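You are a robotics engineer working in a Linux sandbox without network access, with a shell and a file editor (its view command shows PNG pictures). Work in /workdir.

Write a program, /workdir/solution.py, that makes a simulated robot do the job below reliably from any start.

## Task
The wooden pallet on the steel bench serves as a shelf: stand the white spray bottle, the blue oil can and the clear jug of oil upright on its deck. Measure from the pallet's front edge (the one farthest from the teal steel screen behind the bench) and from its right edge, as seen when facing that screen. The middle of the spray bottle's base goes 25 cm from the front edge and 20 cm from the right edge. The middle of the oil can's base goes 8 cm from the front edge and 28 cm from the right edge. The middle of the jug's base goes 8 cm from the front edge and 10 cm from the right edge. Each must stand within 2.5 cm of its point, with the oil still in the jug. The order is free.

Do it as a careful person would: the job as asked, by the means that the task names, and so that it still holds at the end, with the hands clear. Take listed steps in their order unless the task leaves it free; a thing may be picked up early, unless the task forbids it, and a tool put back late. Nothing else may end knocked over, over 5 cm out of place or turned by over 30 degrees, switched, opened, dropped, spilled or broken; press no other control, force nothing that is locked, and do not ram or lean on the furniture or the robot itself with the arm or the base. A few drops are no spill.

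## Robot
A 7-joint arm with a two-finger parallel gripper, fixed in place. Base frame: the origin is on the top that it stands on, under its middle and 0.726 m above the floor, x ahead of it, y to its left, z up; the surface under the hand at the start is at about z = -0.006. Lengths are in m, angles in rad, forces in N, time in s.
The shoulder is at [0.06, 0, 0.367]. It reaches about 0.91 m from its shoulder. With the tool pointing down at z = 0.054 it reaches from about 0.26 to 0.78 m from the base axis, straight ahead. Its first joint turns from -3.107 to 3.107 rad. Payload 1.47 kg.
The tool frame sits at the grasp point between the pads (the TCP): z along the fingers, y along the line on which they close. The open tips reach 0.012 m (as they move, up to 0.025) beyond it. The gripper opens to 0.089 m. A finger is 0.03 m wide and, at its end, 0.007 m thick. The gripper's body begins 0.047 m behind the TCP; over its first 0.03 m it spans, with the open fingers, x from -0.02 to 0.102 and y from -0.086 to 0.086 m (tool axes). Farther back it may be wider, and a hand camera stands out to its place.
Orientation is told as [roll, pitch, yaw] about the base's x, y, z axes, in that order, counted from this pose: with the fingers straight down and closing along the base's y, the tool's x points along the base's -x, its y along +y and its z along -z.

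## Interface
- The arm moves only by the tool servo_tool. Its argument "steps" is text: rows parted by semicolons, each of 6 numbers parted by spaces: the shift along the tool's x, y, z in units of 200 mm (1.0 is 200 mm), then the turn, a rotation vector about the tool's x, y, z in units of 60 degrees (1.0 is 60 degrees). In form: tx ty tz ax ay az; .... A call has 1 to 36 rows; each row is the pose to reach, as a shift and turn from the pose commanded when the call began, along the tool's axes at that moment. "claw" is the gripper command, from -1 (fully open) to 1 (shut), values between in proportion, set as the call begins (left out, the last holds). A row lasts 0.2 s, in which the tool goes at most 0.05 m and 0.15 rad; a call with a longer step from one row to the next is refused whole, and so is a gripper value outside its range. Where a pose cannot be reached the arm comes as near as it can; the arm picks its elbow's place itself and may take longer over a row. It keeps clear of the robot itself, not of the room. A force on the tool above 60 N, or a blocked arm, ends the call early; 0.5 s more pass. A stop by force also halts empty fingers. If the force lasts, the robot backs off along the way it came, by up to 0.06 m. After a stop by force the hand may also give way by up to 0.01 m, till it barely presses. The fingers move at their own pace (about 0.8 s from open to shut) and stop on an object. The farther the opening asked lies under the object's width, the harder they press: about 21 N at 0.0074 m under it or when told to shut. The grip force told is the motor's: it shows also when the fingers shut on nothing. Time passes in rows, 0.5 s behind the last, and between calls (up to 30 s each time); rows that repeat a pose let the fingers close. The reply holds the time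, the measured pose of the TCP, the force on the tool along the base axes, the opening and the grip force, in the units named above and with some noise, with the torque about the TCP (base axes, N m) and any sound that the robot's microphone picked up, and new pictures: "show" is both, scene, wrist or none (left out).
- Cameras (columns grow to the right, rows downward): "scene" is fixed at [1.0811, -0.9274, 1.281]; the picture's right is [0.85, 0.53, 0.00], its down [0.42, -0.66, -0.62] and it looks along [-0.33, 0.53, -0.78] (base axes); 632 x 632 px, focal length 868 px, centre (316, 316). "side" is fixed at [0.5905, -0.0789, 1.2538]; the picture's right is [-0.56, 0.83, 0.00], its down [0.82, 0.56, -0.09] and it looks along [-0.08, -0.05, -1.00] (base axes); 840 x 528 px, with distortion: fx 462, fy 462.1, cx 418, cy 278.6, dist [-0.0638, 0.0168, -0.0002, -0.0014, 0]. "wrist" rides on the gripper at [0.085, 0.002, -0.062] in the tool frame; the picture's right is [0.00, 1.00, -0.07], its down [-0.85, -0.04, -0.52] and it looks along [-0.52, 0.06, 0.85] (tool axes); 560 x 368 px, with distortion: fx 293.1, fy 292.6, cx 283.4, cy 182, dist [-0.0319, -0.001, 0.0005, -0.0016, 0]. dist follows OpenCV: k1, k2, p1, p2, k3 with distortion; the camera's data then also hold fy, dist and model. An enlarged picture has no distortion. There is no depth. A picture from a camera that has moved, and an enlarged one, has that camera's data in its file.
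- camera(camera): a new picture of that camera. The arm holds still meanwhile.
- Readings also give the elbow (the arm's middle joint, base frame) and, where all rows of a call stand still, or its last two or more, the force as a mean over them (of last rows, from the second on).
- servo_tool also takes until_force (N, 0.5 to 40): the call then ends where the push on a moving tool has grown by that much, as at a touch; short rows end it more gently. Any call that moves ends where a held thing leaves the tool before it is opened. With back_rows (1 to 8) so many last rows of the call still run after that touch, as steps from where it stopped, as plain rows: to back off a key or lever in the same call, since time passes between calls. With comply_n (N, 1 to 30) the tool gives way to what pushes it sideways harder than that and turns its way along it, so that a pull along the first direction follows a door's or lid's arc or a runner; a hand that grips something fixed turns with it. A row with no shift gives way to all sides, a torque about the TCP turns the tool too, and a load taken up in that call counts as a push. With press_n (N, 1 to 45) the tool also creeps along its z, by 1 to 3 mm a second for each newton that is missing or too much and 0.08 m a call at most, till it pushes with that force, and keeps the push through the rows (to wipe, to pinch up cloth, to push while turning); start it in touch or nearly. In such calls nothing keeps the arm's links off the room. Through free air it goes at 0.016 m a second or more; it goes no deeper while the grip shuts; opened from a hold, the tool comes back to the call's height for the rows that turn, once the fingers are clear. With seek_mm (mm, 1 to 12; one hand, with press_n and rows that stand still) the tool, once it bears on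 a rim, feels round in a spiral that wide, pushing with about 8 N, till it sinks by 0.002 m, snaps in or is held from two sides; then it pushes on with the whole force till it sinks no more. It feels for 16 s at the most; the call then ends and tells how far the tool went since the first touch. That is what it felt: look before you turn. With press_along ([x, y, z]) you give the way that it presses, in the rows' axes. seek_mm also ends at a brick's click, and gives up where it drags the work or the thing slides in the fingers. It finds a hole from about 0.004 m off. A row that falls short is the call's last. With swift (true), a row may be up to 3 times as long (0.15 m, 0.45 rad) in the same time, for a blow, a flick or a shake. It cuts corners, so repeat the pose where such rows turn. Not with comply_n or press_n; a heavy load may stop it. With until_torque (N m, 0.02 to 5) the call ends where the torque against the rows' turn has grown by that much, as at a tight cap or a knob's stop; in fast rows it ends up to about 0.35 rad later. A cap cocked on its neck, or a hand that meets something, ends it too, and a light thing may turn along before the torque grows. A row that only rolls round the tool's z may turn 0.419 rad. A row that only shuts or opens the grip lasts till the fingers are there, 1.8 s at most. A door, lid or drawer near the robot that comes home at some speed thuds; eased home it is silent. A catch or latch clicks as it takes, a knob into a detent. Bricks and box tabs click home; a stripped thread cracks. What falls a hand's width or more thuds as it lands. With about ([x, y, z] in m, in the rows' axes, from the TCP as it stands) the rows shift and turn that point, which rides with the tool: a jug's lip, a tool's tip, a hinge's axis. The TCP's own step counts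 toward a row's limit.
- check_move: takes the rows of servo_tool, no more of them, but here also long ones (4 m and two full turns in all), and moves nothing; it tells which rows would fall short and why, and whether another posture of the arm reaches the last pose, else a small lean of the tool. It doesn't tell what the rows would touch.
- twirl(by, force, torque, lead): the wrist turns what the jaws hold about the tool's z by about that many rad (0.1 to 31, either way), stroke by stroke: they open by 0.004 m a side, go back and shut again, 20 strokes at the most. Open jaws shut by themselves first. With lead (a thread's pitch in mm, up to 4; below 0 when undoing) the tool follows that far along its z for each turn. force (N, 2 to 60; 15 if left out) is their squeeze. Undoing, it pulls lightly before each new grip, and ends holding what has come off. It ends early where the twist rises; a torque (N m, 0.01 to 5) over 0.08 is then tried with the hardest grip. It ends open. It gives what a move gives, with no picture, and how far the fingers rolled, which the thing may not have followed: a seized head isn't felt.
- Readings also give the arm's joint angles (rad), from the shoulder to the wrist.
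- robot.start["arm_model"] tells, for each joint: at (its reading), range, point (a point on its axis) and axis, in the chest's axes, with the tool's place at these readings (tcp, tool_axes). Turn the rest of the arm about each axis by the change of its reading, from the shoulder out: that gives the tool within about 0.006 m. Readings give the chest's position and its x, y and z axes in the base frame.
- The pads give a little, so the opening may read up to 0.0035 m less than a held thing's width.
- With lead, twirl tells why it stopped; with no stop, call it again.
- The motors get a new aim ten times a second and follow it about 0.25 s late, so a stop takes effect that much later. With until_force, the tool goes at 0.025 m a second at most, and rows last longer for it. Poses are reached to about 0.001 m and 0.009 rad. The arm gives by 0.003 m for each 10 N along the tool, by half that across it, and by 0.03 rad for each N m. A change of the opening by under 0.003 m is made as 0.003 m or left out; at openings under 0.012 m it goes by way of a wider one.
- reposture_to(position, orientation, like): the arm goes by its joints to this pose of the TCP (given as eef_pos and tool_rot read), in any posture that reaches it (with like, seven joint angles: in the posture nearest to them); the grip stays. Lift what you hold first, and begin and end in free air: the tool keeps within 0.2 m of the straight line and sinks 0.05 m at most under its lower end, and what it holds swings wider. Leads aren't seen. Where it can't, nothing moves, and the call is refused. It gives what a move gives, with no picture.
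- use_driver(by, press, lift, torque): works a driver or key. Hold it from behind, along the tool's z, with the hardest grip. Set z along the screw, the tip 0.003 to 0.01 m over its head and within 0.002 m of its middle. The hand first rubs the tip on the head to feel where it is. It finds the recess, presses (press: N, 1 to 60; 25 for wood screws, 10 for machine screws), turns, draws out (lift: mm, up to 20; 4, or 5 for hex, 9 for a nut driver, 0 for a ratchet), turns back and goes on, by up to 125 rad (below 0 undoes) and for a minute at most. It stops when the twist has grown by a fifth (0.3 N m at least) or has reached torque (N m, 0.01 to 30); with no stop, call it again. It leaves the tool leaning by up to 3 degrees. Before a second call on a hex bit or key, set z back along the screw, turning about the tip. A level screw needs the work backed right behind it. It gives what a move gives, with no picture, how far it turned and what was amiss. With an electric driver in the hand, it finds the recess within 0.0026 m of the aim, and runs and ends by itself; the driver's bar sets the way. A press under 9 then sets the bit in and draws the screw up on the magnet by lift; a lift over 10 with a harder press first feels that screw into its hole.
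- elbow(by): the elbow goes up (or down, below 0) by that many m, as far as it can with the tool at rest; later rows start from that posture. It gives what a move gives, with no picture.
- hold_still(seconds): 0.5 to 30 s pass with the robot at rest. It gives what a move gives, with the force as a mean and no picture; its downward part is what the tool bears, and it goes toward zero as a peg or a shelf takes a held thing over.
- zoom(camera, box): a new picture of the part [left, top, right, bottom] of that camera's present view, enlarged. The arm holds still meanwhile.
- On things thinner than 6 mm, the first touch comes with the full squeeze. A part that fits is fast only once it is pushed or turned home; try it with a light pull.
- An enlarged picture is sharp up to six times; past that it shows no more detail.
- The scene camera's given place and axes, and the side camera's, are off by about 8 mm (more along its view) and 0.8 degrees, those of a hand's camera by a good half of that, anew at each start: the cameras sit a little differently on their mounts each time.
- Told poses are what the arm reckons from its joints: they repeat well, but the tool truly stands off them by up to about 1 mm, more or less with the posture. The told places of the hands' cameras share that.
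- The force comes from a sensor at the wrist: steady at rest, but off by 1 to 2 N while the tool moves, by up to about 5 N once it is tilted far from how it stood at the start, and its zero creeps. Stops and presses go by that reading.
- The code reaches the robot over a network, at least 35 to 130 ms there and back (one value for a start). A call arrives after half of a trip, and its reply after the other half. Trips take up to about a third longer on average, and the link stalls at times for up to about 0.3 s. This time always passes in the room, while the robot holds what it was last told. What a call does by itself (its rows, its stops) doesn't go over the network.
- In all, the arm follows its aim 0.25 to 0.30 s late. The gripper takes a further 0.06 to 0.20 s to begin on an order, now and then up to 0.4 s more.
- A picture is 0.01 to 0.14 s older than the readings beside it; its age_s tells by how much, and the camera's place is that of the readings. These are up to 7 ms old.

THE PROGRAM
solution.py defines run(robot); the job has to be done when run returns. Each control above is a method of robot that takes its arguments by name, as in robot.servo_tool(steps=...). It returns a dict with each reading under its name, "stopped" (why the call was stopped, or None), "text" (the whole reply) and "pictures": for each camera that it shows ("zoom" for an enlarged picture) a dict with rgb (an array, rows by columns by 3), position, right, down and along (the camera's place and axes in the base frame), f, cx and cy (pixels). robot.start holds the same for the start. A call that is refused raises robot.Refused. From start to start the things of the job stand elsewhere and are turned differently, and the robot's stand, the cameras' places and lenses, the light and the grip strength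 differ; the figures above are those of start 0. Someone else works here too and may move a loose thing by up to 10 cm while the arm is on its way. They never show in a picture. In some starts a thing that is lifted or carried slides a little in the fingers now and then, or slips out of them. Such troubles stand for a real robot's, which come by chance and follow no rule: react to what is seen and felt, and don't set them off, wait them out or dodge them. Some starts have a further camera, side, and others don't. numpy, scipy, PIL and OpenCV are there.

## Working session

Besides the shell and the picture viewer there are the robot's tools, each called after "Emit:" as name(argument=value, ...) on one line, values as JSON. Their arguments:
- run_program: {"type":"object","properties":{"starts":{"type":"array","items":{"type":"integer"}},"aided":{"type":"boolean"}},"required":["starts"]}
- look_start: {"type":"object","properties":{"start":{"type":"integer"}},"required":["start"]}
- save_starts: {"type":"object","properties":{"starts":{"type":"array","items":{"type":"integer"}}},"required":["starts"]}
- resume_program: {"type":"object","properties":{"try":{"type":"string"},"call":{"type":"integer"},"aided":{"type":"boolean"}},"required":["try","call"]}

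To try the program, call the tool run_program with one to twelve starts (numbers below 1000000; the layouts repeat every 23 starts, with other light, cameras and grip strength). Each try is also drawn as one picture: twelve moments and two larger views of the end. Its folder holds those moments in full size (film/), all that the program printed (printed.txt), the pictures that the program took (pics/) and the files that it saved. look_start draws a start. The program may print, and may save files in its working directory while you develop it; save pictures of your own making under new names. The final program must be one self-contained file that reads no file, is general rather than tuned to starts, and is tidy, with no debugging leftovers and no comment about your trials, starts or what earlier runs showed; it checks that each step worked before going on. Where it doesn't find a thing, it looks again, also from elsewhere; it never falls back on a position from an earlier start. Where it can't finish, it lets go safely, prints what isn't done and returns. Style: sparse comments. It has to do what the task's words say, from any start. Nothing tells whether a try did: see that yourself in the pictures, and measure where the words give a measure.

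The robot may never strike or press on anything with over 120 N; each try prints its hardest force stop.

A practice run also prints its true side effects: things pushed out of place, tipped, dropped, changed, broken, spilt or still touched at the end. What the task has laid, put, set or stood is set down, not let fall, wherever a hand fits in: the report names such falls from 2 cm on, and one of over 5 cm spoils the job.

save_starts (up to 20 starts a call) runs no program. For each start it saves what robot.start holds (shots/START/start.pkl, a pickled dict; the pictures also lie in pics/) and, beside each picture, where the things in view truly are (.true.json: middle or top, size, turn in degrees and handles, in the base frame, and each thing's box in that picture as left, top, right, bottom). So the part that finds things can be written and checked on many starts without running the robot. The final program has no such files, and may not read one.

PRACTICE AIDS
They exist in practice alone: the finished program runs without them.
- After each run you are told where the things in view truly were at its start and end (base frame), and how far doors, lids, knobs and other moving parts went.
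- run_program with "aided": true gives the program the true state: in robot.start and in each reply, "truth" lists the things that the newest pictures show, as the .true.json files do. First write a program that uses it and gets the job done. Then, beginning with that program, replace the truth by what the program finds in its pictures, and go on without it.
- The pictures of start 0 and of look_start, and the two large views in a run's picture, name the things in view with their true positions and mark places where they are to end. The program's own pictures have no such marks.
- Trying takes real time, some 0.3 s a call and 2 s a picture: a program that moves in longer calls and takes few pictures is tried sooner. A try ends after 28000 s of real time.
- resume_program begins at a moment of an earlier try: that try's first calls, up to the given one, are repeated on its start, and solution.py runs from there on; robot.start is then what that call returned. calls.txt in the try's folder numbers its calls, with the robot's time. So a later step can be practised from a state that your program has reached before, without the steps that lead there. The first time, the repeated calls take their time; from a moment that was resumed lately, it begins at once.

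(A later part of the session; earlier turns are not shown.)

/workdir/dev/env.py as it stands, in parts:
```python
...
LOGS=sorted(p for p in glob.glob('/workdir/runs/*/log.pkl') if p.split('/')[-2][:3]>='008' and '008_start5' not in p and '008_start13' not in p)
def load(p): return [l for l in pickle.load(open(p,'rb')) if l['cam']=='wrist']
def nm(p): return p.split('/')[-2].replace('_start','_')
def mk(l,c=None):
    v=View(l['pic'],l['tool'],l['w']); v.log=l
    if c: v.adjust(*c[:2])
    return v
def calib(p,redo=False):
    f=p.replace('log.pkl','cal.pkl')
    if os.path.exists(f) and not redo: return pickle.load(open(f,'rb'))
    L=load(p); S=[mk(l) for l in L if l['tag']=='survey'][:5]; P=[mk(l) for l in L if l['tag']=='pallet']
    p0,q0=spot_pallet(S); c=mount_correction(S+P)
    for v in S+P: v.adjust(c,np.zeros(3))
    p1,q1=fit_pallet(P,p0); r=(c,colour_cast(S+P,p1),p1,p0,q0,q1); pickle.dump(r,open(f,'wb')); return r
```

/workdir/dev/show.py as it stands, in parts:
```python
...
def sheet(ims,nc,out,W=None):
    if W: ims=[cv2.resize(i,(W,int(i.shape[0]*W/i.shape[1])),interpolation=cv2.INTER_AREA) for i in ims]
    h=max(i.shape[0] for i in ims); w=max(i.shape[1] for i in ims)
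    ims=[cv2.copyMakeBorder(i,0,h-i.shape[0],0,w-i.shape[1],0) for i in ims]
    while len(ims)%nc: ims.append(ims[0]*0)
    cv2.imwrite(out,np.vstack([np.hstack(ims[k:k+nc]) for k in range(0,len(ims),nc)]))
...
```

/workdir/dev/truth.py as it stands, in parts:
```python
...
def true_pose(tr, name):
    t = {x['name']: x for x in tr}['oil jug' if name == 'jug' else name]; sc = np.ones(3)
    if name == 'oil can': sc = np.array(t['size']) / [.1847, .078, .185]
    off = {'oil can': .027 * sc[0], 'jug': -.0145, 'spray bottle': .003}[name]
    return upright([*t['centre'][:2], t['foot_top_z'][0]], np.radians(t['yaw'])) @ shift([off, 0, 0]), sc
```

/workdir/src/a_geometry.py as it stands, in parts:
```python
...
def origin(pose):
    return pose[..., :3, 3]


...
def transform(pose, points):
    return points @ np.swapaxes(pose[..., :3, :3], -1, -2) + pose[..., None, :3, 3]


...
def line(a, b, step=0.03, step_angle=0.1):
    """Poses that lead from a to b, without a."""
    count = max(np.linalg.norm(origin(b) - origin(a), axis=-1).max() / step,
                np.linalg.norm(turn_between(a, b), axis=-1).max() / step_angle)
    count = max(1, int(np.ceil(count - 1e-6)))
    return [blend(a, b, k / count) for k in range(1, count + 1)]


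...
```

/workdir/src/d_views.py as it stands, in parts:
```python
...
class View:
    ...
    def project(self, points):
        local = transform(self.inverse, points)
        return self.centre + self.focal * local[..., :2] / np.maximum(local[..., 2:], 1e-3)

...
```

```bash
cd /workdir && cat src/e1_calibrate.py src/e2_pallet.py src/e3_find.py src/f_arm.py src/g_job.py
```

```text
def climb(score, spread, draws=1500, rounds=12, brood=200):
    """The parameters with the highest score, and that score, by ever narrower random draws about zero."""
    random, spread = np.random.default_rng(0), np.asarray(spread, float)
    tries = np.vstack([0 * spread, spread * random.standard_normal((draws, len(spread)))])
    scores = score(tries)
    for step in range(rounds):
        kept = np.argsort(-scores)[:24]
        a, b, c = tries[kept[random.integers(len(kept), size=(3, brood))]]
        young = a + 0.5 * (b - c) + 0.3 * 0.75 ** step * spread * random.standard_normal(a.shape)
        tries, scores = np.vstack([tries[kept], young]), np.r_[scores[kept], score(young)]
    return tries[np.argmax(scores)], scores.max()


def posed(poses, strokes):
    return transform(poses, strokes.reshape(-1, 3)).reshape(poses.shape[:-2] + strokes.shape)


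def matching_rays(views):
    """For pairs of views, the rays of the features that both show, in each camera's axes."""
    sift, features, pairs = cv2.SIFT_create(1500, contrastThreshold=0.02), [], []
    for view in views:
        points, looks = sift.detectAndCompute(cv2.cvtColor(view.rgb, cv2.COLOR_RGB2GRAY), view.free.astype(np.uint8))
        if len(points) > 10:
            features.append((view, unit(view.rays(cv2.KeyPoint_convert(points) - 0.25)), looks))
    for (a, rays_a, looks_a), (b, rays_b, looks_b) in combinations(features, 2):
        i, j = np.array([(best.queryIdx, best.trainIdx) for best, second in cv2.BFMatcher().knnMatch(looks_a, looks_b, 2)
                         if best.distance < 0.75 * second.distance], int).reshape(-1, 2).T
        meet = np.abs((unit(np.cross(origin(b.pose) - origin(a.pose), rays_a[i])) * rays_b[j]).sum(1)) < 0.05
        if meet.sum() >= 8:
            pairs.append((a, b, rays_a[i[meet]] @ a.pose[:3, :3], rays_b[j[meet]] @ b.pose[:3, :3]))
    return pairs


def mount_correction(views):
    """How the camera truly sits: shifted till the fingers fit their picture, turned till the views agree."""
    def finger_edges(view):
        inner, outer = view.opening / 2, view.opening / 2 + 0.0075
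        return np.vstack([posed(view.tool, [1, side, 1] * strokes_along(
            0.003, (-0.015, inner, -0.024), (-0.015, inner, 0.0115), (0.015, inner, 0.0115), (0.015, outer, 0.0115),
            (0.015, outer, -0.004))) for side in (1, -1)])

    def finger_match(offsets):
        return sum(view.edge_match(view.raw_edges, posed(shift(-offsets @ view.told[:3, :3].T), strokes)).mean(1)
                   for view, strokes in fingers)

    def correction(rotvec):
        return shift(tips) @ turn(rotvec) @ shift(offset - tips)

    def misses(rotvec):
        found = [rotvec / 0.008]
        for a, b, rays_a, rays_b in pairs:
            pose_a, pose_b = a.told @ correction(rotvec), b.told @ correction(rotvec)
            rays_a, rays_b = rays_a @ pose_a[:3, :3].T, rays_b @ pose_b[:3, :3].T
            across_a, across_b = (np.cross(origin(pose_b) - origin(pose_a), rays) for rays in (rays_a, rays_b))
            found.append((across_a * rays_b).sum(1) / np.sqrt((across_a ** 2 + across_b ** 2).sum(1) + 1e-9) / 0.002)
        return np.concatenate(found)

    for view in views:
        view.adjust(np.eye(4), np.zeros(3))
    fingers, pairs = [(view, finger_edges(view)) for view in views], matching_rays(views)
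    offset = climb(finger_match, [0.003, 0.003, 0.007], draws=4000)[0]
    tips = origin(views[0].inverse @ views[0].tool)
    return correction(least_squares(misses, np.zeros(3), loss="cauchy", x_scale=0.008).x)


# ---------------------------------------------------------------- finding the pallet

WOOD_TINT = np.array([0.0, 0.28, 0.07])
BOARDS = ((0.0, 0.097), (0.102, 0.199), (0.229, 0.321))  # from the front edge


def spot_pallet(views, cell=0.008, reach=1.4):
    """The pallet, roughly, and how well its boards match a map of bright, warm surfaces at the deck's height."""
    axis = np.arange(-reach, reach, cell)
    grid = np.dstack([*np.meshgrid(axis, axis), np.full((len(axis), len(axis)), PALLET_HEIGHT - 0.005)])
    total, weight = np.zeros((2,) + grid.shape[:2], np.float32)
    for view in views:
        pixels = view.project(grid)
        seen = sample(view.free, pixels)
        total += seen * sample(view.colours["wood"], pixels)
        weight += seen
    chart = total / (weight + 1e-3)

    x, y = np.meshgrid(np.arange(-45, 6) * cell, np.arange(-8, 45) * cell)
    wood = np.any([(near < y) & (y < far) for near, far in BOARDS], axis=0) & (x < 0)
    around = [(y < 0) & (x < 0), (y > 0) & (x < -0.06) & ~wood, x > 0]
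    pattern = (wood / wood.sum() - np.mean([area / area.sum() for area in around], axis=0)).astype(np.float32)
    found = []
    for yaw in range(0, 360, 3):
        rotation = cv2.getRotationMatrix2D((reach / cell, reach / cell), yaw, 1)
        match = cv2.matchTemplate(cv2.warpAffine(chart, rotation, chart.shape), pattern / 2, cv2.TM_CCORR)
        _, quality, _, (column, row) = cv2.minMaxLoc(match)
        found.append((turn(np.radians(yaw) * UP) @ shift(grid[row, column] - [x[0, 0], y[0, 0], 0]), quality))
    return max(found, key=lambda entry: entry[1])


def fit_pallet(views, pallet):
    """The pallet as its front and right edges show it, and how well the worse of them matches."""
    sides = [(strokes_along(0.007, (-0.34, 0, 0), (0, 0, 0)), np.array([0, -0.008, 0])),
             (strokes_along(0.004, (0, 0, 0), (0, BOARDS[1][1], 0)), np.array([0.008, 0, 0]))]

    def match(view, poses, kind, edge, outward):
        inside, outside = (sample(view.colours["wood"], view.project(transform(poses, edge[:, 0] + way * outward)))
                           for way in (-1, 1))
        return (view.edge_match(view.edges[kind], posed(poses, edge)) + (inside - outside) / 2).mean(1)

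    def matches(poses, kind):
        return np.mean([[match(view, poses, kind, *side) for side in sides] for view in views], axis=0)

    def changed(changes):
        return pallet @ upright(changes[..., :3], changes[..., 3])

    for kind, spread in (("soft", (0.03, 0.012, 0.005, 0.025)), ("sharp", (0.002, 0.002, 0.002, 0.006))):
        pallet = changed(climb(lambda changes: matches(changed(changes), kind).sum(0), spread, draws=4000)[0])
    return pallet, matches(pallet[None], "sharp").min()


def colour_cast(views, pallet):
    points = transform(pallet, np.array(list(product(np.linspace(-0.34, -0.02, 20), (0.02, 0.06, 0.11, 0.16), [0]))))
    tint = np.vstack([sample(view.tint, view.project(points))[sample(view.free, view.project(points)) > 0.99]
                      for view in views])
    return (np.median(tint, axis=0) - WOOD_TINT) * [0, 1, 1]


# ---------------------------------------------------------------- finding the things

@dataclass
class Sighting:
    pose: np.ndarray
    scale: np.ndarray
    quality: float = 0.0


def stretched(poses, scales):
    return poses * np.concatenate([scales, np.ones(scales.shape[:-1] + (1,))], axis=-1)[..., None, :]


def outline(thing, pose, view, spacing):
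    """By colour, strokes in the thing's frame along the borders that the view should show."""
    parts = sorted(thing.parts, key=lambda part: -transform(view.inverse @ pose, part[1])[:, 2].mean())
    colours = np.array([""] + [colour for colour, _ in parts])
    paint, loops = np.zeros(view.free.shape, np.uint8), []
    for number, (_, corners) in enumerate(parts, 1):
        pixels = view.project(transform(pose, corners)).clip(-2000, 2000).astype(np.float32)
        hull = cv2.convexHull(pixels, returnPoints=False)[:, 0]
        cv2.fillConvexPoly(paint, np.round(pixels[hull]).astype(np.int32), number)
        hull = np.r_[hull, hull[0]]
        run = np.r_[0, np.cumsum(np.linalg.norm(np.diff(pixels[hull], axis=0), axis=1))]
        pitch = spacing * view.focal / max(0.05, transform(view.inverse @ pose, corners)[:, 2].mean())
        stops = np.linspace(0, run[-1], 4 + int(run[-1] / pitch))
        loops.append(np.array([np.interp(stops, run, values) for values in corners[hull].T]).T)

    found = {}
    for number, loop in enumerate(loops, 1):
        pixels = view.project(transform(pose, loop))
        middles, right = (pixels[1:] + pixels[:-1]) / 2, unit(np.diff(pixels, axis=0))[:, ::-1] * [-1, 1]
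        inside, outside = (sample(paint, middles + reach * right, cv2.INTER_NEAREST) for reach in (1, -2.5))
        shown = (inside == number) & (colours[outside] != colours[number])
        found.setdefault(colours[number], []).append(np.stack([loop[:-1], loop[1:]], axis=1)[shown])
    found = {colour: np.vstack(strokes) for colour, strokes in found.items()}
    found.update({colour: strokes[::round(spacing / 0.004)] for colour, strokes in thing.lines.items()})
    return {colour: strokes[sample(view.free, view.project(transform(pose, strokes[:, 0]))) > 0.5]
            for colour, strokes in found.items()}


def refine(thing, views, sighting, reach, tilting=False, sizing=False, rounds=10):
    """Shift and turn the sighting by about reach, till its outline lies on the edges in the views."""
    kind, spacing = ("soft", 0.008) if reach > 0.003 else ("sharp", 0.004)
    outlines = [outline(thing, stretched(sighting.pose, sighting.scale), view, spacing) for view in views]
    count = sum(len(strokes) for borders in outlines for strokes in borders.values())
    pivot = transform(sighting.pose, np.array([thing.middle]) * UP)[0]

    def changed(changes):
        return (shift(pivot + changes[..., :3]) @ turn(changes[..., 3:6]) @ shift(-pivot) @ sighting.pose,
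                sighting.scale + changes[..., [6, 7, 6]])

    def score(changes):
        poses, scales = changed(changes)
        match = sum(view.edge_match(view.edges[kind], posed(stretched(poses, scales), strokes), colour).sum(1)
                    for view, borders in zip(views, outlines) for colour, strokes in borders.items())
        return match / max(count, 0.2 / spacing) - 4 * ((scales - 1) ** 2).sum(1)

    spread = reach * np.array([1, 1, tilting, 8 * tilting, 8 * tilting, 14, 5 * sizing, 7 * sizing])
    change, quality = climb(score, spread, draws=40 * rounds, rounds=rounds, brood=80)
    return Sighting(*changed(change), quality)


def rough_poses(thing, views, room, standing, near, reach):
    """Unlike poses, best first, in which the thing's colours cover like colours in the views."""
    random = np.random.default_rng(0)
    points, normals, colours = thing.facets
    points, extremes, middle = points * thing.scale, thing.extremes * thing.scale, np.array([thing.middle])
    groups = {colour: colours == colour for colour in np.unique(colours) if colour in views[0].colours}
    wobble = np.array([0, 0, 1] if standing else [1, 1, 1])

    def seated(poses, levels):
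        return shift(np.outer(levels - transform(poses, extremes)[..., 2].min(1), UP)) @ poses

    def cover(poses):
        total = np.zeros(len(poses))
        for view, (colour, group) in product(views, groups.items()):
            toward = unit(np.einsum("ni,nij->nj", origin(view.pose) - transform(poses, middle)[:, 0], poses[:, :3, :3]))
            facing = np.abs(toward @ normals[group].T) if colour == "oil" else np.maximum(0, toward @ normals[group].T)
            pixels = view.project(transform(poses, points[group]))
            like = sample(view.colours[colour], pixels) * sample(view.free, pixels)
            total += (facing * np.maximum(like, -0.3)).sum(1) / np.sqrt(group.sum())
        return total

    poses, levels = [np.zeros((0, 4, 4))], [np.zeros(0)]
    for view, (colour, group) in product(views, groups.items()):
        pixels = np.argwhere(blurred(view.colours[colour] * view.free, 1) > 0.2)[:, ::-1]
        if not len(pixels):
            continue
        count = (4000 if standing else 12000) // len(groups)
        yaw, roll = random.uniform(-np.pi, np.pi, (2, count))
        lean = np.radians(random.uniform(10, 150, count).clip(0, 90)) * wobble[0]
        level = room.pallet[2, 3] - PALLET_HEIGHT * random.integers(2, size=count)
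        drawn = seated(turn(np.outer(yaw, UP)) @ turn(np.outer(lean, [1, 0, 0])) @ turn(np.outer(roll, UP)), level)
        anchors = transform(drawn, random.choice(points[group], (count, 1)))[:, 0]
        drawn = shift(view.on_level(random.choice(pixels, count), anchors[:, 2]) - anchors) @ drawn
        middles = transform(drawn, middle / 2)[:, 0]
        possible = ((np.abs(room.ground(middles) - level) < 0.01) & (room.gap(middles, True) > 0)
                    & (np.linalg.norm((middles - near)[:, :2], axis=1) < reach))
        poses.append(drawn[possible])
        levels.append(level[possible])
    poses, levels = np.vstack(poses), np.hstack(levels)
    if not len(poses):
        return []
    scores = cover(poses)
    kept = np.argsort(-scores)[:300]
    poses, levels, scores = poses[kept], levels[kept], scores[kept]
    for size in np.linspace(1, 0.3, 15 if standing else 40):
        middles = transform(poses, middle / 2)[:, 0]
        move, spin = size * random.standard_normal((2, len(poses), 3))
        young = seated(shift(middles + 0.01 * move) @ turn(0.22 * spin * wobble) @ shift(-middles) @ poses, levels)
        young_scores = cover(young)
        better = young_scores > scores
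        poses[better], scores[better] = young[better], young_scores[better]

    places, distinct = transform(poses, extremes), []
    for k in np.argsort(-scores):
        if scores[k] > 0 and all(np.linalg.norm(places[k] - places[j], axis=1).max() > 0.035 for j in distinct):
            distinct.append(k)
    return poses[distinct[:24]]


def search(thing, views, room, near, reach, standing=True, sizing=False):
    """The best sighting of the thing within reach of a point, if any."""
    sightings = [refine(thing, views, Sighting(pose, thing.scale), 0.009, not standing, rounds=3)
                 for pose in rough_poses(thing, views, room, standing, near, reach)]
    for kept, reach in ((5, 0.008), (3, 0.004), (2, 0.002), (1, 0.001)):
        sightings.sort(key=lambda sighting: -sighting.quality)
        sightings = [refine(thing, views, sighting, reach, not standing, sizing) for sighting in sightings[:kept]]
    return sightings[0] if sightings else None


# ---------------------------------------------------------------- moving the arm

LONGEST_LEG = (0.9, 0.9, 1.2, 1.0, 1.6, 1.2, 3.2)


class Setback(Exception):
    """A step didn't go as planned."""


class Arm:
    def __init__(self, robot):
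        self.robot = robot
        self.chain = Chain(robot.start)
        self.note(robot.start)

    def note(self, reply, aim=None):
        rotation = Rotation.from_euler("xyz", reply["tool_rot"]).as_matrix() @ POINTING_DOWN
        self.tool = make_pose(rotation, reply["eef_pos"])
        self.angles = np.array(reply["joint angles"])
        self.opening = reply["gripper_width"]
        self.force = np.array(reply.get("mean force", reply["contact_force"]))
        self.stopped = reply["stopped"]
        self.arrived = (aim is not None and not self.stopped
                        and np.linalg.norm(origin(aim) - origin(self.tool)) < 0.008
                        and np.linalg.norm(turn_between(aim, self.tool)) < 0.05)
        self.aim = aim if self.arrived else self.tool

    def move(self, path, **options):
        """Go through the poses, one to a row; tells whether the last was reached."""
        for first in range(0, len(path), 36):
            rows = np.linalg.inv(self.aim) @ np.array(path[first:first + 36])
            rows = np.c_[origin(rows) / 0.2, turn_between(np.eye(4), rows) / (np.pi / 3)]
            steps = "; ".join(" ".join(f"{value:.5f}" for value in row) for row in rows)
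            self.note(self.robot.servo_tool(steps=steps, **options), path[first + len(rows) - 1])
            if not self.arrived:
                break
        return self.arrived

    def set_opening(self, opening):
        self.move([self.aim] * 3, claw=float(np.clip(1 - 2 * opening / FULL_OPENING, -1, 1)))

    def weigh(self):
        self.note(self.robot.hold_still(seconds=0.5), self.aim)
        return -self.force[2]

    def repose(self, angles):
        pose = self.chain.tool_pose(angles[None])[0]
        orientation = Rotation.from_matrix(pose[:3, :3] @ POINTING_DOWN).as_euler("xyz")
        try:
            self.note(self.robot.reposture_to(position=origin(pose).tolist(), orientation=orientation.tolist(),
                                              like=angles.tolist()), pose)
        except self.robot.Refused:
            return False
        if not self.arrived:
            raise Setback(f"the arm didn't get to its posture ({self.stopped})")
        return True

    def travel(self, room, posture):
        """Go to a posture by the joints, by way of tall ones where the straight way isn't clear."""
        def tall(angles):
            bearing = self.chain.bearing(origin(self.chain.tool_pose(angles[None])[0]))
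            return np.array([bearing, -0.1, 0, 1.6, 0, 1.0, 0])

        def least_gap(way):
            between = np.vstack([np.linspace(a, b, 16)[1:-1] for a, b in zip(way, way[1:])])
            return min(room.arm_gap(between, self.opening).min(), enough)

        for detour in (0, 3):
            here = self.angles
            enough = min(0.03, room.arm_gap(np.array([here, posture]), self.opening).min() - 0.004)
            vias = ([], [tall(here)], [tall(posture)], [tall(here), tall(posture)])[detour:]
            way = max(([here, *via, posture] for via in vias), key=least_gap)
            if least_gap(way) < min(LEAST_GAP, enough):
                return False
            legs = [angles for a, b in zip(way, way[1:])
                    for angles in np.linspace(a, b, 2 + int(np.max(np.abs(b - a) / LONGEST_LEG)))[1:]]
            if all(self.repose(angles) for angles in legs):
                return True
        return False

    def rise(self, room):
        """Take the empty hand up to the height of travel, drawing it in where the arm is too short."""
        inward = unit((self.chain.shoulder - origin(self.aim)) * [1, 1, 0])
        ends = raised(shift(np.outer([0, 0.03, 0.06, 0.1, 0.16, -0.05], inward)) @ self.aim)
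        _, gap = room.follow(np.tile(self.angles, (len(ends), 1)), line(self.aim, ends), self.opening)
        self.move(line(self.aim, ends[np.argmax(np.minimum(gap, 0.02))]))


# ---------------------------------------------------------------- the job

SURVEY_POSTURE = np.array([0, -0.35, 0, 1.8, 0, 1.1, 0])
CLOSE_ENOUGH = 0.014


class Job:
    def __init__(self, robot):
        self.robot = robot
        self.arm = Arm(robot)
        self.camera = Camera(robot, self.arm)
        self.things = [SprayBottle(), OilCan(), Jug()]
        self.pallet = None

    def room(self, task=None):
        return Room(self.arm.chain, self.pallet, self.things, task)

    def survey(self, bearings):
        views = []
        for bearing in sorted(bearings, reverse=self.arm.tool[1, 3] > 0):
            if self.arm.travel(self.room(), SURVEY_POSTURE + bearing * np.eye(7)[0]):
                views.append(self.camera.view())
        return views

    def look_at(self, point, size, side, roll=0):
        """A view of the point from above, leaning to the side and rolled by about these degrees."""
        chain, room = self.arm.chain, self.room()
        distance, back, lean = np.array(list(product((0.25, 0.3, 0.35, 0.42, 0.5), range(-40, 61, 12), (1, 0.6)))).T
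        poses = (upright(point, chain.bearing(point)) @ turn(np.outer(np.radians(side) * lean, [1, 0, 0]))
                 @ turn(np.outer(np.radians(back), [0, -1, 0])) @ turn(np.radians(roll - 90) * UP)
                 @ shift(np.outer(distance, UP)) @ turn([np.pi, 0, 0]) @ np.linalg.inv(self.camera.mount))
        costs = 5 * distance + np.abs(back - 8) / 60 - 2 * lean
        high = poses[:, 2, 3] > TRAVEL_HEIGHT - 0.06
        index, angles = chain.postures(poses[high])
        if len(index):
            costs = costs[high][index] + chain.strain(angles) + crowding(room.arm_gap(angles, self.arm.opening))
            for k in np.argsort(costs)[:np.isfinite(costs).sum():20][:4]:
                if self.arm.travel(room, angles[k]):
                    return self.camera.view(size / distance[high][index[k]])
        raise Setback("the arm found no place to look from")

    def approach(self, thing, pick):
        arm, grasp = self.arm, pick.grasp
        if not arm.travel(self.room(), pick.posture):
            raise Setback("there is no clear way to it")
        self.confirm(thing, 'above')
        if not arm.move(line(arm.aim, thing.pose @ shift(grasp.back_off) @ grasp.pose)):
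            raise Setback("the hand didn't get near it")
        self.confirm(thing, 'pre')
        arm.set_opening(grasp.opening)
        self.way_back = arm.aim
        if not arm.move(line(arm.aim, thing.pose @ grasp.pose, step=0.01), until_force=7):
            raise Setback("the hand met something")
        self.confirm(thing, 'at')

    def carry(self, thing, grasp, carry):
        arm = self.arm
        self.empty = arm.weigh()
        arm.set_opening(0)
        self.rep(thing, 'shut')
        if not grasp.widths[0] < arm.opening < grasp.widths[1]:
            raise Setback(f"the jaws shut to {arm.opening:.3f} m")
        self.way_back = None
        ok = arm.move(paced([arm.aim, *carry.across]))
        self.rep(thing, 'carry')
        loaded = arm.weigh()
        self.rep(thing, 'carry')
        if not ok or arm.opening < grasp.widths[0] or loaded < self.empty + 1:
            raise Setback("it left the hand")
        for _ in range(4):
            height = arm.tool[2, 3]
            arm.move(line(arm.aim, shift(-0.015 * UP) @ carry.down, step=0.005), until_force=8)
            now = arm.weigh()
            self.rep(thing, 'down %.1f %.1f' % (loaded - self.empty, now - self.empty))
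            if now < loaded - 1 or height - arm.tool[2, 3] < 0.003:
                break

    def let_go(self, grasp):
        arm = self.arm
        arm.set_opening(grasp.opening)
        self.rep(self.cur, 'open')
        back_off = (arm.tool @ np.linalg.inv(grasp.pose))[:3, :3] @ grasp.back_off
        arm.move(line(arm.aim, shift(back_off) @ arm.aim, step=0.012))
        self.rep(self.cur, 'free')
        self.sync('free')
        arm.rise(self.room())
        arm.set_opening(FULL_OPENING)
```

```bash
cd /workdir && for f in dev/aided2.py dev/env.py dev/tfind.py dev/overlay.py dev/truth.py dev/tplan.py dev/show.py dev/tpal.py build_aided.sh; do echo "### $f"; cat $f; done
```

```text
### dev/aided2.py

import pickle, time
np.set_printoptions(precision=3, suppress=True, linewidth=170)
LOG = []; NOTES = open('notes.txt', 'w')
def note(*a): print(*a, file=NOTES, flush=True)
class Spy:
    def __init__(s, r): s.r = r; s.start = r.start; s.Refused = r.Refused; s.truth = r.start['truth']; s.last = r.start; s.tag = 'survey'; s.known = {}; s.learn()
    def learn(s): s.known.update({t['name']: t for t in s.truth})
    def __getattr__(s, n):
        def f(**k):
            try: o = getattr(s.r, n)(**k)
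            except s.Refused as e: print('REFUSED', n, e, s.last['joint angles'], np.array(k.get('like'))); raise
            s.truth = o['truth']; s.learn()
            if 'eef_pos' in o: s.last = o
            if o['stopped']: note('   stopped:', o['stopped'][:90])
            x = [k for k in o if k not in s.start and k not in ('taken', 'mean force') and not k.startswith(('joints allow', 'stopped in')) and 'times;' not in k]
            if x: note('   extra', {k: o[k] for k in x})
            for p in o['pictures'].values():
                a = s.job.arm
                LOG.append(dict(tag=s.tag, cam='wrist', pic=p, tool=a.tool, q=a.angles, w=a.opening, truth=[s.known[n] for n in ('oil can', 'oil jug', 'spray bottle', 'front of the pallet')]))
            return o
        return f
def run(robot):
    robot = Spy(robot)
    try: main(robot)
    finally: pickle.dump(LOG, open('log.pkl', 'wb'))
class Aided(Job):
    def sync(s, tag):
        moved = False
        for t in s.things:
            p, t.scale = true_pose(s.robot.known.values(), t.name)
            if t.pose is not None and np.abs(p - t.pose).max() > .02 and not (tag == 'free' and t is s.cur):
                moved = True
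                print('  MOVED', tag, 't', s.robot.last['time'], t.name, origin(p) - origin(t.pose), '%.0f' % np.degrees(wrap(yaw_of(p) - yaw_of(t.pose))), 'hand', origin(s.arm.tool) - origin(t.pose))
            t.pose = p
        return moved
    def confirm(s, t, tag):
        s.robot.tag = tag + ' ' + t.name; s.camera.view()
        if tag != 'held' and s.sync(tag): raise Setback('moved')
    def rep(s, t, tag):
        p, _ = true_pose(s.robot.known.values(), t.name); x = [x for x in s.robot.known.values() if x['name'].endswith(t.name)][0]; o = s.robot.last
        note('  %-6s t%.1f' % (tag, o['time']), 'base', origin(p), 'hand', origin(np.linalg.inv(p) @ s.arm.tool), 'tilt', x['tilt'], 'w', o['gripper_width'], 'g', o['gripper_force'], 'F', o['contact_force'], 'M', o['moment'])
        return x['tilt']
def main(robot):
    job = robot.job = Aided(robot); arm = job.arm; job.cur = None
    job.survey([1.4, .7, 0, -.7, -1.4])
    pal = job.pallet = true_pallet(robot.known.values()); job.sync('survey')
    robot.tag = 'pallet'
    for side, roll in ((20, 50), (0, 0), (-20, -50)): job.look_at(transform(pal, np.array([[-.1, .1, 0]]))[0], .2, side, roll); job.sync('pallet')
    for t in job.things:
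        job.cur = t
        for attempt in range(4):
            robot.tag = t.name
            for side in (20, -20): job.look_at(t.point(t.focus), .14, side); job.sync('look')
            if job.rep(t, 'seen') > 20: print('TIPPED', t.name); break
            if np.linalg.norm(origin(t.pose) - t.spot(pal)) < .02: break
            pick = plan_pick(job.room(t), t, t.spot(pal), t.grasps())
            if not pick: print('NO PLAN', t.name); break
            g = pick.grasp; note(t.name, pick.cost, origin(g.pose), g.pose[:3, 2], t.scale); job.way_back = None
            try: job.approach(t, pick)
            except Setback as e:
                print(' setback', t.name, e)
                if job.way_back is not None: arm.move(line(arm.aim, job.way_back, .012))
                arm.rise(job.room()); arm.set_opening(.089); continue
            carry = plan_carry(job.room(t), t, arm.angles[None], [g], t.spot(pal), np.zeros(1))
            try:
                if not carry: raise Setback('no carry')
                job.carry(t, g, carry)
            except Setback as e: print(' setback', t.name, e); note('SETBACK', e)
            job.let_go(g); print(t.name, 'ERR', origin(t.pose) - t.spot(pal))
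### dev/env.py
import pickle,glob,sys,time,os
sys.path.insert(0,'/workdir/dev')
from show import sheet
exec(''.join(open(f).read() for f in sorted(glob.glob('/workdir/src/[a-e]*.py'))))
exec(open('/workdir/dev/truth.py').read())
np.set_printoptions(precision=2,suppress=True,linewidth=200)
LOGS=sorted(p for p in glob.glob('/workdir/runs/*/log.pkl') if p.split('/')[-2][:3]>='008' and '008_start5' not in p and '008_start13' not in p)
def load(p): return [l for l in pickle.load(open(p,'rb')) if l['cam']=='wrist']
def nm(p): return p.split('/')[-2].replace('_start','_')
def mk(l,c=None):
    v=View(l['pic'],l['tool'],l['w']); v.log=l
    if c: v.adjust(*c[:2])
    return v
def calib(p,redo=False):
    f=p.replace('log.pkl','cal.pkl')
    if os.path.exists(f) and not redo: return pickle.load(open(f,'rb'))
    L=load(p); S=[mk(l) for l in L if l['tag']=='survey'][:5]; P=[mk(l) for l in L if l['tag']=='pallet']
    p0,q0=spot_pallet(S); c=mount_correction(S+P)
    for v in S+P: v.adjust(c,np.zeros(3))
    p1,q1=fit_pallet(P,p0); r=(c,colour_cast(S+P,p1),p1,p0,q0,q1); pickle.dump(r,open(f,'wb')); return r
### dev/tfind.py
exec(open('/workdir/dev/env.py').read()); exec(open('/workdir/dev/overlay.py').read())
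mode=sys.argv[1]; ims=[]
TH=(SprayBottle(),OilCan(),Jug())
def err(s,l,t):
    if s is None: return 'NONE'
    P,sc=true_pose(l['truth'],t.name); tilt=[x for x in l['truth'] if x['name'].endswith(t.name)][0]['tilt']
    e=origin(np.linalg.inv(P)@s.pose)*1e3; y=np.degrees(wrap(yaw_of(s.pose)-yaw_of(P)))
    return '%4.0f %4.0f %4.0f° s%3.0f %3.0f q%.2f%s'%(e[0],e[1],y,*((s.scale-sc)[[2,1]]*100),s.quality,' TIP' if tilt>9 else ' BAD' if np.hypot(*e[:2])>10 or abs(y)>12 else '')
for p in LOGS:
    if len(sys.argv)>2 and not any(a in nm(p) for a in sys.argv[2:]): continue
    L=load(p); c=calib(p); room=Room(None,c[2]); out=[]; t0=time.time()
    for t in TH:
        if mode=='survey': sets=[[l for l in L if l['tag']=='survey'][:5]]
        else:
            A=[l for l in L if l['tag'] in (t.name,'placed '+t.name)]; sets=[A[:2]] if mode=='close' else [A[-2:]]
        for A in sets:
            V=[mk(l,c) for l in A]; near=origin(true_pose(A[0]['truth'],t.name)[0])
            s=search(t,V,room,np.zeros(3),1.2) if mode=='survey' else search(t,V,room,near,.2,sizing=True)
            out.append(err(s,A[-1],t))
            if s is not None and len(sys.argv)>2 and mode!='survey':
                for v in V: ims.append(draw(v,t,s.pose,s.scale,K=400,cols=np.vstack(list(outline(t,stretched(s.pose,s.scale),v,.004).values()))))
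    print('%-8s'%nm(p),' | '.join(out),'%.1fs'%(time.time()-t0),flush=True)
if ims: sheet(ims[::2]+ims[1::2],3,'v/a.jpg')
### dev/overlay.py
def draw(v,t,pose,scale,K=3,R=None,cols=None,gamma=.7):
    u=v.project(transform(pose,t.coarse_skin*scale)); lo,hi=u.min(0)-8,u.max(0)+8; m=(lo+hi)/2; R=R or max(hi-lo)/2; S=int(K) if K>20 else int(2*R*K); K=S/2/R
    M=np.array([[K,0,S/2-K*m[0]],[0,K,S/2-K*m[1]]])
    im=cv2.warpAffine((255*(v.rgb[:,:,::-1]/255)**gamma).astype(np.uint8),M,(S,S),flags=cv2.INTER_CUBIC)
    if cols is not None:
        for a,b in v.project(posed(pose,cols*scale).reshape(-1,3)).reshape(-1,2,2): cv2.circle(im,tuple((16*((a+b)/2*K+M[:,2])).astype(int)),14,(0,0,255),-1,cv2.LINE_AA,4)
        return im
    for c,P in t.parts:
        h=cv2.convexHull((16*(v.project(transform(pose,P*scale))*K+M[:,2])).astype(np.int32)); cv2.polylines(im,[h],True,(0,0,255),1,cv2.LINE_AA,4)
    return im
### dev/truth.py
def true_pallet(tr):
    p = {x['name']: x for x in tr}['front of the pallet']
    return upright(p['top'], np.radians(p['yaw'])) @ shift([0.215, -0.1845, 0])
def true_pose(tr, name):
    t = {x['name']: x for x in tr}['oil jug' if name == 'jug' else name]; sc = np.ones(3)
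    if name == 'oil can': sc = np.array(t['size']) / [.1847, .078, .185]
    off = {'oil can': .027 * sc[0], 'jug': -.0145, 'spray bottle': .003}[name]
    return upright([*t['centre'][:2], t['foot_top_z'][0]], np.radians(t['yaw'])) @ shift([off, 0, 0]), sc
### dev/tplan.py
import pickle,json,time,sys
exec(''.join(open(f'/workdir/src/{f}.py').read() for f in ['a_geometry','b_things','c_plan']))
np.set_printoptions(precision=2,suppress=True,linewidth=170)
exec(open('/workdir/dev/truth.py').read())
for i in ([int(a) for a in sys.argv[1:]] or range(23)):
    s=pickle.load(open(f'shots/{i}/start.pkl','rb')); ch=Chain(s)
    tr=json.load(open(f'shots/{i}/pics/000_scene.true.json'))['things']
    things=[SprayBottle(),OilCan(),Jug()]; pal=true_pallet(tr)
    for t in things: t.pose,t.scale=true_pose(tr,t.name)
    for t in things:
        t0=time.time(); room=Room(ch,pal,things,t); p=plan_pick(room,t,t.spot(pal),t.grasps())
        if p:
            z=p.grasp.pose[:3,2]
            print(i,t.name,'cost %.2f'%p.cost,origin(p.grasp.pose),'az %.0f tilt %.0f'%(np.degrees(np.arctan2(z[1],z[0])),np.degrees(np.arccos(-z[2]))),p.posture,'%.1fs'%(time.time()-t0))
        else: print(i,t.name,'NONE','%.1fs'%(time.time()-t0))
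        t.pose=upright(t.spot(pal),ch.bearing(t.spot(pal))+np.pi)
### dev/show.py
import pickle,sys,numpy as np,cv2
def sheet(ims,nc,out,W=None):
    if W: ims=[cv2.resize(i,(W,int(i.shape[0]*W/i.shape[1])),interpolation=cv2.INTER_AREA) for i in ims]
    h=max(i.shape[0] for i in ims); w=max(i.shape[1] for i in ims)
    ims=[cv2.copyMakeBorder(i,0,h-i.shape[0],0,w-i.shape[1],0) for i in ims]
    while len(ims)%nc: ims.append(ims[0]*0)
    cv2.imwrite(out,np.vstack([np.hstack(ims[k:k+nc]) for k in range(0,len(ims),nc)]))
if __name__=='__main__':
    L=pickle.load(open(sys.argv[1],'rb'))
    sheet([L[int(i)]['pic']['rgb'][:,:,::-1].copy() for i in sys.argv[4:]],int(sys.argv[3]),sys.argv[2])
### dev/tpal.py
exec(open('/workdir/dev/env.py').read())
for p in LOGS:
    if len(sys.argv)>1 and not any(a in p for a in sys.argv[1:]): continue
    t0=time.time(); c,cast,p1,p0,q0,q1=calib(p,True); T=true_pallet(load(p)[-1]['truth']); m=shift([-.22,.18,0])
    e=lambda P: np.r_[origin(np.linalg.inv(T@m)@P@m)*1e3,np.degrees(wrap(yaw_of(P)-yaw_of(T)))].round(1)
    print('%-8s'%nm(p),(origin(c)*1e3).round(1),np.degrees(turn_between(np.eye(4),c)),'|',e(p0),'%.2f'%q0,e(p1),'%.2f'%q1,cast[1:],'%.1fs'%(time.time()-t0))
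### build_aided.sh
cat src/a_geometry.py src/b_things.py src/c_plan.py dev/views0.py src/f_arm.py dev/job0.py dev/truth.py dev/aided2.py > solution.py
```

View /workdir/start0/pics/000_scene.png

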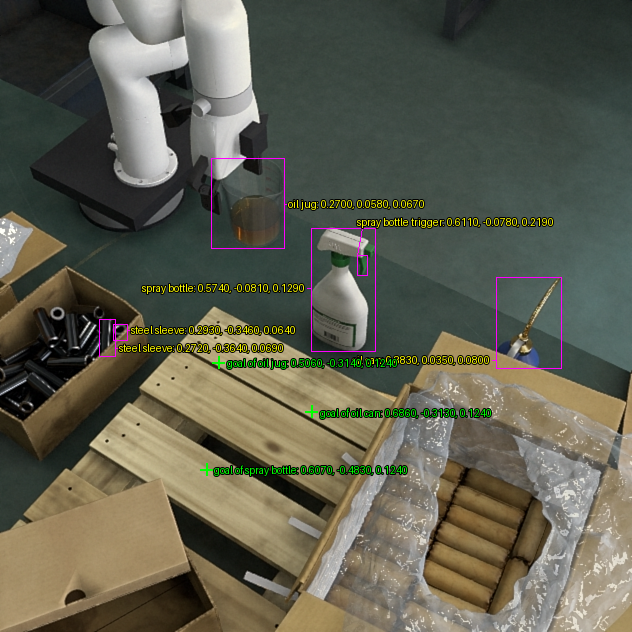

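```bash
cd /workdir && export OMP_NUM_THREADS=1 && (python3 dev/tfind.py placed > /tmp/a.txt 2>&1 & python3 dev/tfind.py survey > /tmp/b.txt 2>&1; wait); cat /tmp/a.txt; echo; cat /tmp/b.txt
```

```text
008_4      -0    1    1° s  1   2 q0.62 |    1    1    1° s  2  -2 q0.53 |   -1    1    2° s -0  -1 q0.63 3.7s
009_0      -0    1    0° s  1  -3 q0.75 |    1    0    1° s  4   1 q0.71 |   -1   -1    1° s  0  -1 q0.67 3.4s
009_13     -0   -1   -1° s  0  -7 q0.71 |    0   -1   -0° s  2  -2 q0.59 |   -1    1    1° s -0  -0 q0.70 3.6s
009_5       0   -1   -1° s  0  -8 q0.65 |    1   -1   -1° s  0  -1 q0.56 |   -0   -0    1° s -0  -1 q0.72 3.5s
009_6      -0   -1    0° s  1  -6 q0.65 |    1    0    1° s  1   1 q0.60 |   -1    0    2° s  0  -0 q0.61 3.4s
010_107     0    0   -0° s  1  -7 q0.68 |    0    0    1° s  1   1 q0.62 |   -0    0    2° s -0  -0 q0.57 3.6s
010_17     -0   -1   -0° s  1  -5 q0.75 |    2   -2   -0° s  2  -3 q0.47 |   -0    1   -0° s  0  -1 q0.52 3.6s
010_208     0   -2    1° s  1 -10 q0.67 |   -1    0    0° s  2   1 q0.65 |   -1   -1    2° s -0  -1 q0.54 2.7s
010_309    26   82 -104° s -6  -2 q0.25 TIP |    2   -1   -1° s  2   0 q0.70 |   -1    0    1° s -0   0 q0.66 2.7s
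010_410     0    0    1° s  1 -12 q0.66 |    0    0    1° s  2   1 q0.76 |   -1   -0    2° s -0  -1 q0.62 2.6s
010_511    -1    1    1° s -1   1 q0.67 |    1    0    1° s  2  -0 q0.61 |   -0   -0   -2° s -1  -1 q0.67 2.7s
010_612     1   -0    0° s  0 -11 q0.69 |   -1   -1    1° s  1   1 q0.71 |   -1   -1   -1° s -0  -0 q0.62 2.8s
010_713   -20   28  -87° s  2   1 q0.29 TIP |   -2    1    1° s  2   2 q0.77 |    0   -0    3° s  1  -0 q0.58 2.6s

008_4      -3    2   -0° s  0   0 q0.88 |    3    2   -1° s -5  -4 q0.70 | -734  290  153° s  0   0 q0.12 BAD 5.5s
009_0      -1    0    0° s  0   0 q1.02 |   -2   -2    2° s  7   5 q0.52 |    1   -0    6° s  0   0 q0.45 6.0s
009_13     -1    0    1° s  0   0 q0.77 |    1    1    1° s  2  -5 q0.67 |    1   -2 -106° s  0   0 q0.50 BAD 6.6s
009_5      -1   -0   -0° s  0   0 q0.89 |    2    2   -0° s -2   1 q0.60 |   -3   -2   22° s  0   0 q0.36 BAD 6.0s
009_6       0   -0    1° s  0   0 q0.79 |    1    0    0° s  3   6 q0.67 |    0    3   -6° s  0   0 q0.38 4.0s
010_107    -2    1    2° s  0   0 q0.91 |    1    3   -1° s -2   0 q0.57 |    0    1   -2° s  0   0 q0.46 4.7s
010_17      2   -1    0° s  0   0 q0.56 |   -1    1   -1° s  6  -5 q0.62 |    0    5   -4° s  0   0 q0.56 3.9s
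010_208    -3    1    2° s  0   0 q0.88 |    2    2    0° s -5  -4 q0.41 |    0   -1    0° s  0   0 q0.44 4.4s
010_309    -1    1    1° s  0   0 q0.92 |   -1    2   -4° s -5  -5 q0.46 |   -0    0    1° s  0   0 q0.58 4.9s
010_410  1653 -379  -12° s  0   0 q0.31 BAD |   -1   -1    2° s  4   1 q0.60 |    1   -1    1° s  0   0 q0.61 5.2s
010_511    -2    1   -0° s  0   0 q0.98 |    4    1   -0° s -2   1 q0.62 |   -1   -1 -135° s  0   0 q0.30 BAD 6.0s
010_612    -2   -0    0° s  0   0 q0.94 |   -1    3    2° s -4   4 q0.52 |    1    2  118° s  0   0 q0.53 BAD 5.7s
010_713    -3   -1    1° s  0   0 q0.94 |   -3   -0    1° s  7   5 q0.54 |    0   -2    2° s  0   0 q0.50 6.4s
```

```bash
cd /workdir && export OMP_NUM_THREADS=1 && cat > dev/t3.py <<'E'
exec(open('/workdir/dev/env.py').read())
ims=[]
for n,name in (('008_4','jug'),('010_410','spray bottle')):
    p=[p for p in LOGS if nm(p)==n][0]; L=load(p); c=calib(p)
    S=[l for l in L if l['tag']=='survey'][:5]
    for l in S:
        v=mk(l,c); im=v.rgb[:,:,::-1].copy()
        P=true_pose(l['truth'],name)[0]; print(n,origin(P))
        u=v.project(transform(P,np.array([[0,0,0.],[0,0,.15]]))).astype(int); cv2.line(im,tuple(u[0]),tuple(u[1]),(0,0,255),1); ims.append(im)
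    ims.append(ims[0]*0)
sheet(ims,3,'v/a.jpg',W=480)
E
python3 dev/t3.py
```

```text
008_4 [ 0.25  0.06 -0.01]
008_4 [ 0.25  0.06 -0.01]
008_4 [ 0.25  0.06 -0.01]
008_4 [ 0.25  0.06 -0.01]
008_4 [ 0.25  0.06 -0.01]
010_410 [ 0.48 -0.43 -0.01]
010_410 [ 0.48 -0.43 -0.01]
010_410 [ 0.48 -0.43 -0.01]
010_410 [ 0.48 -0.43 -0.01]
010_410 [ 0.48 -0.43 -0.01]
```

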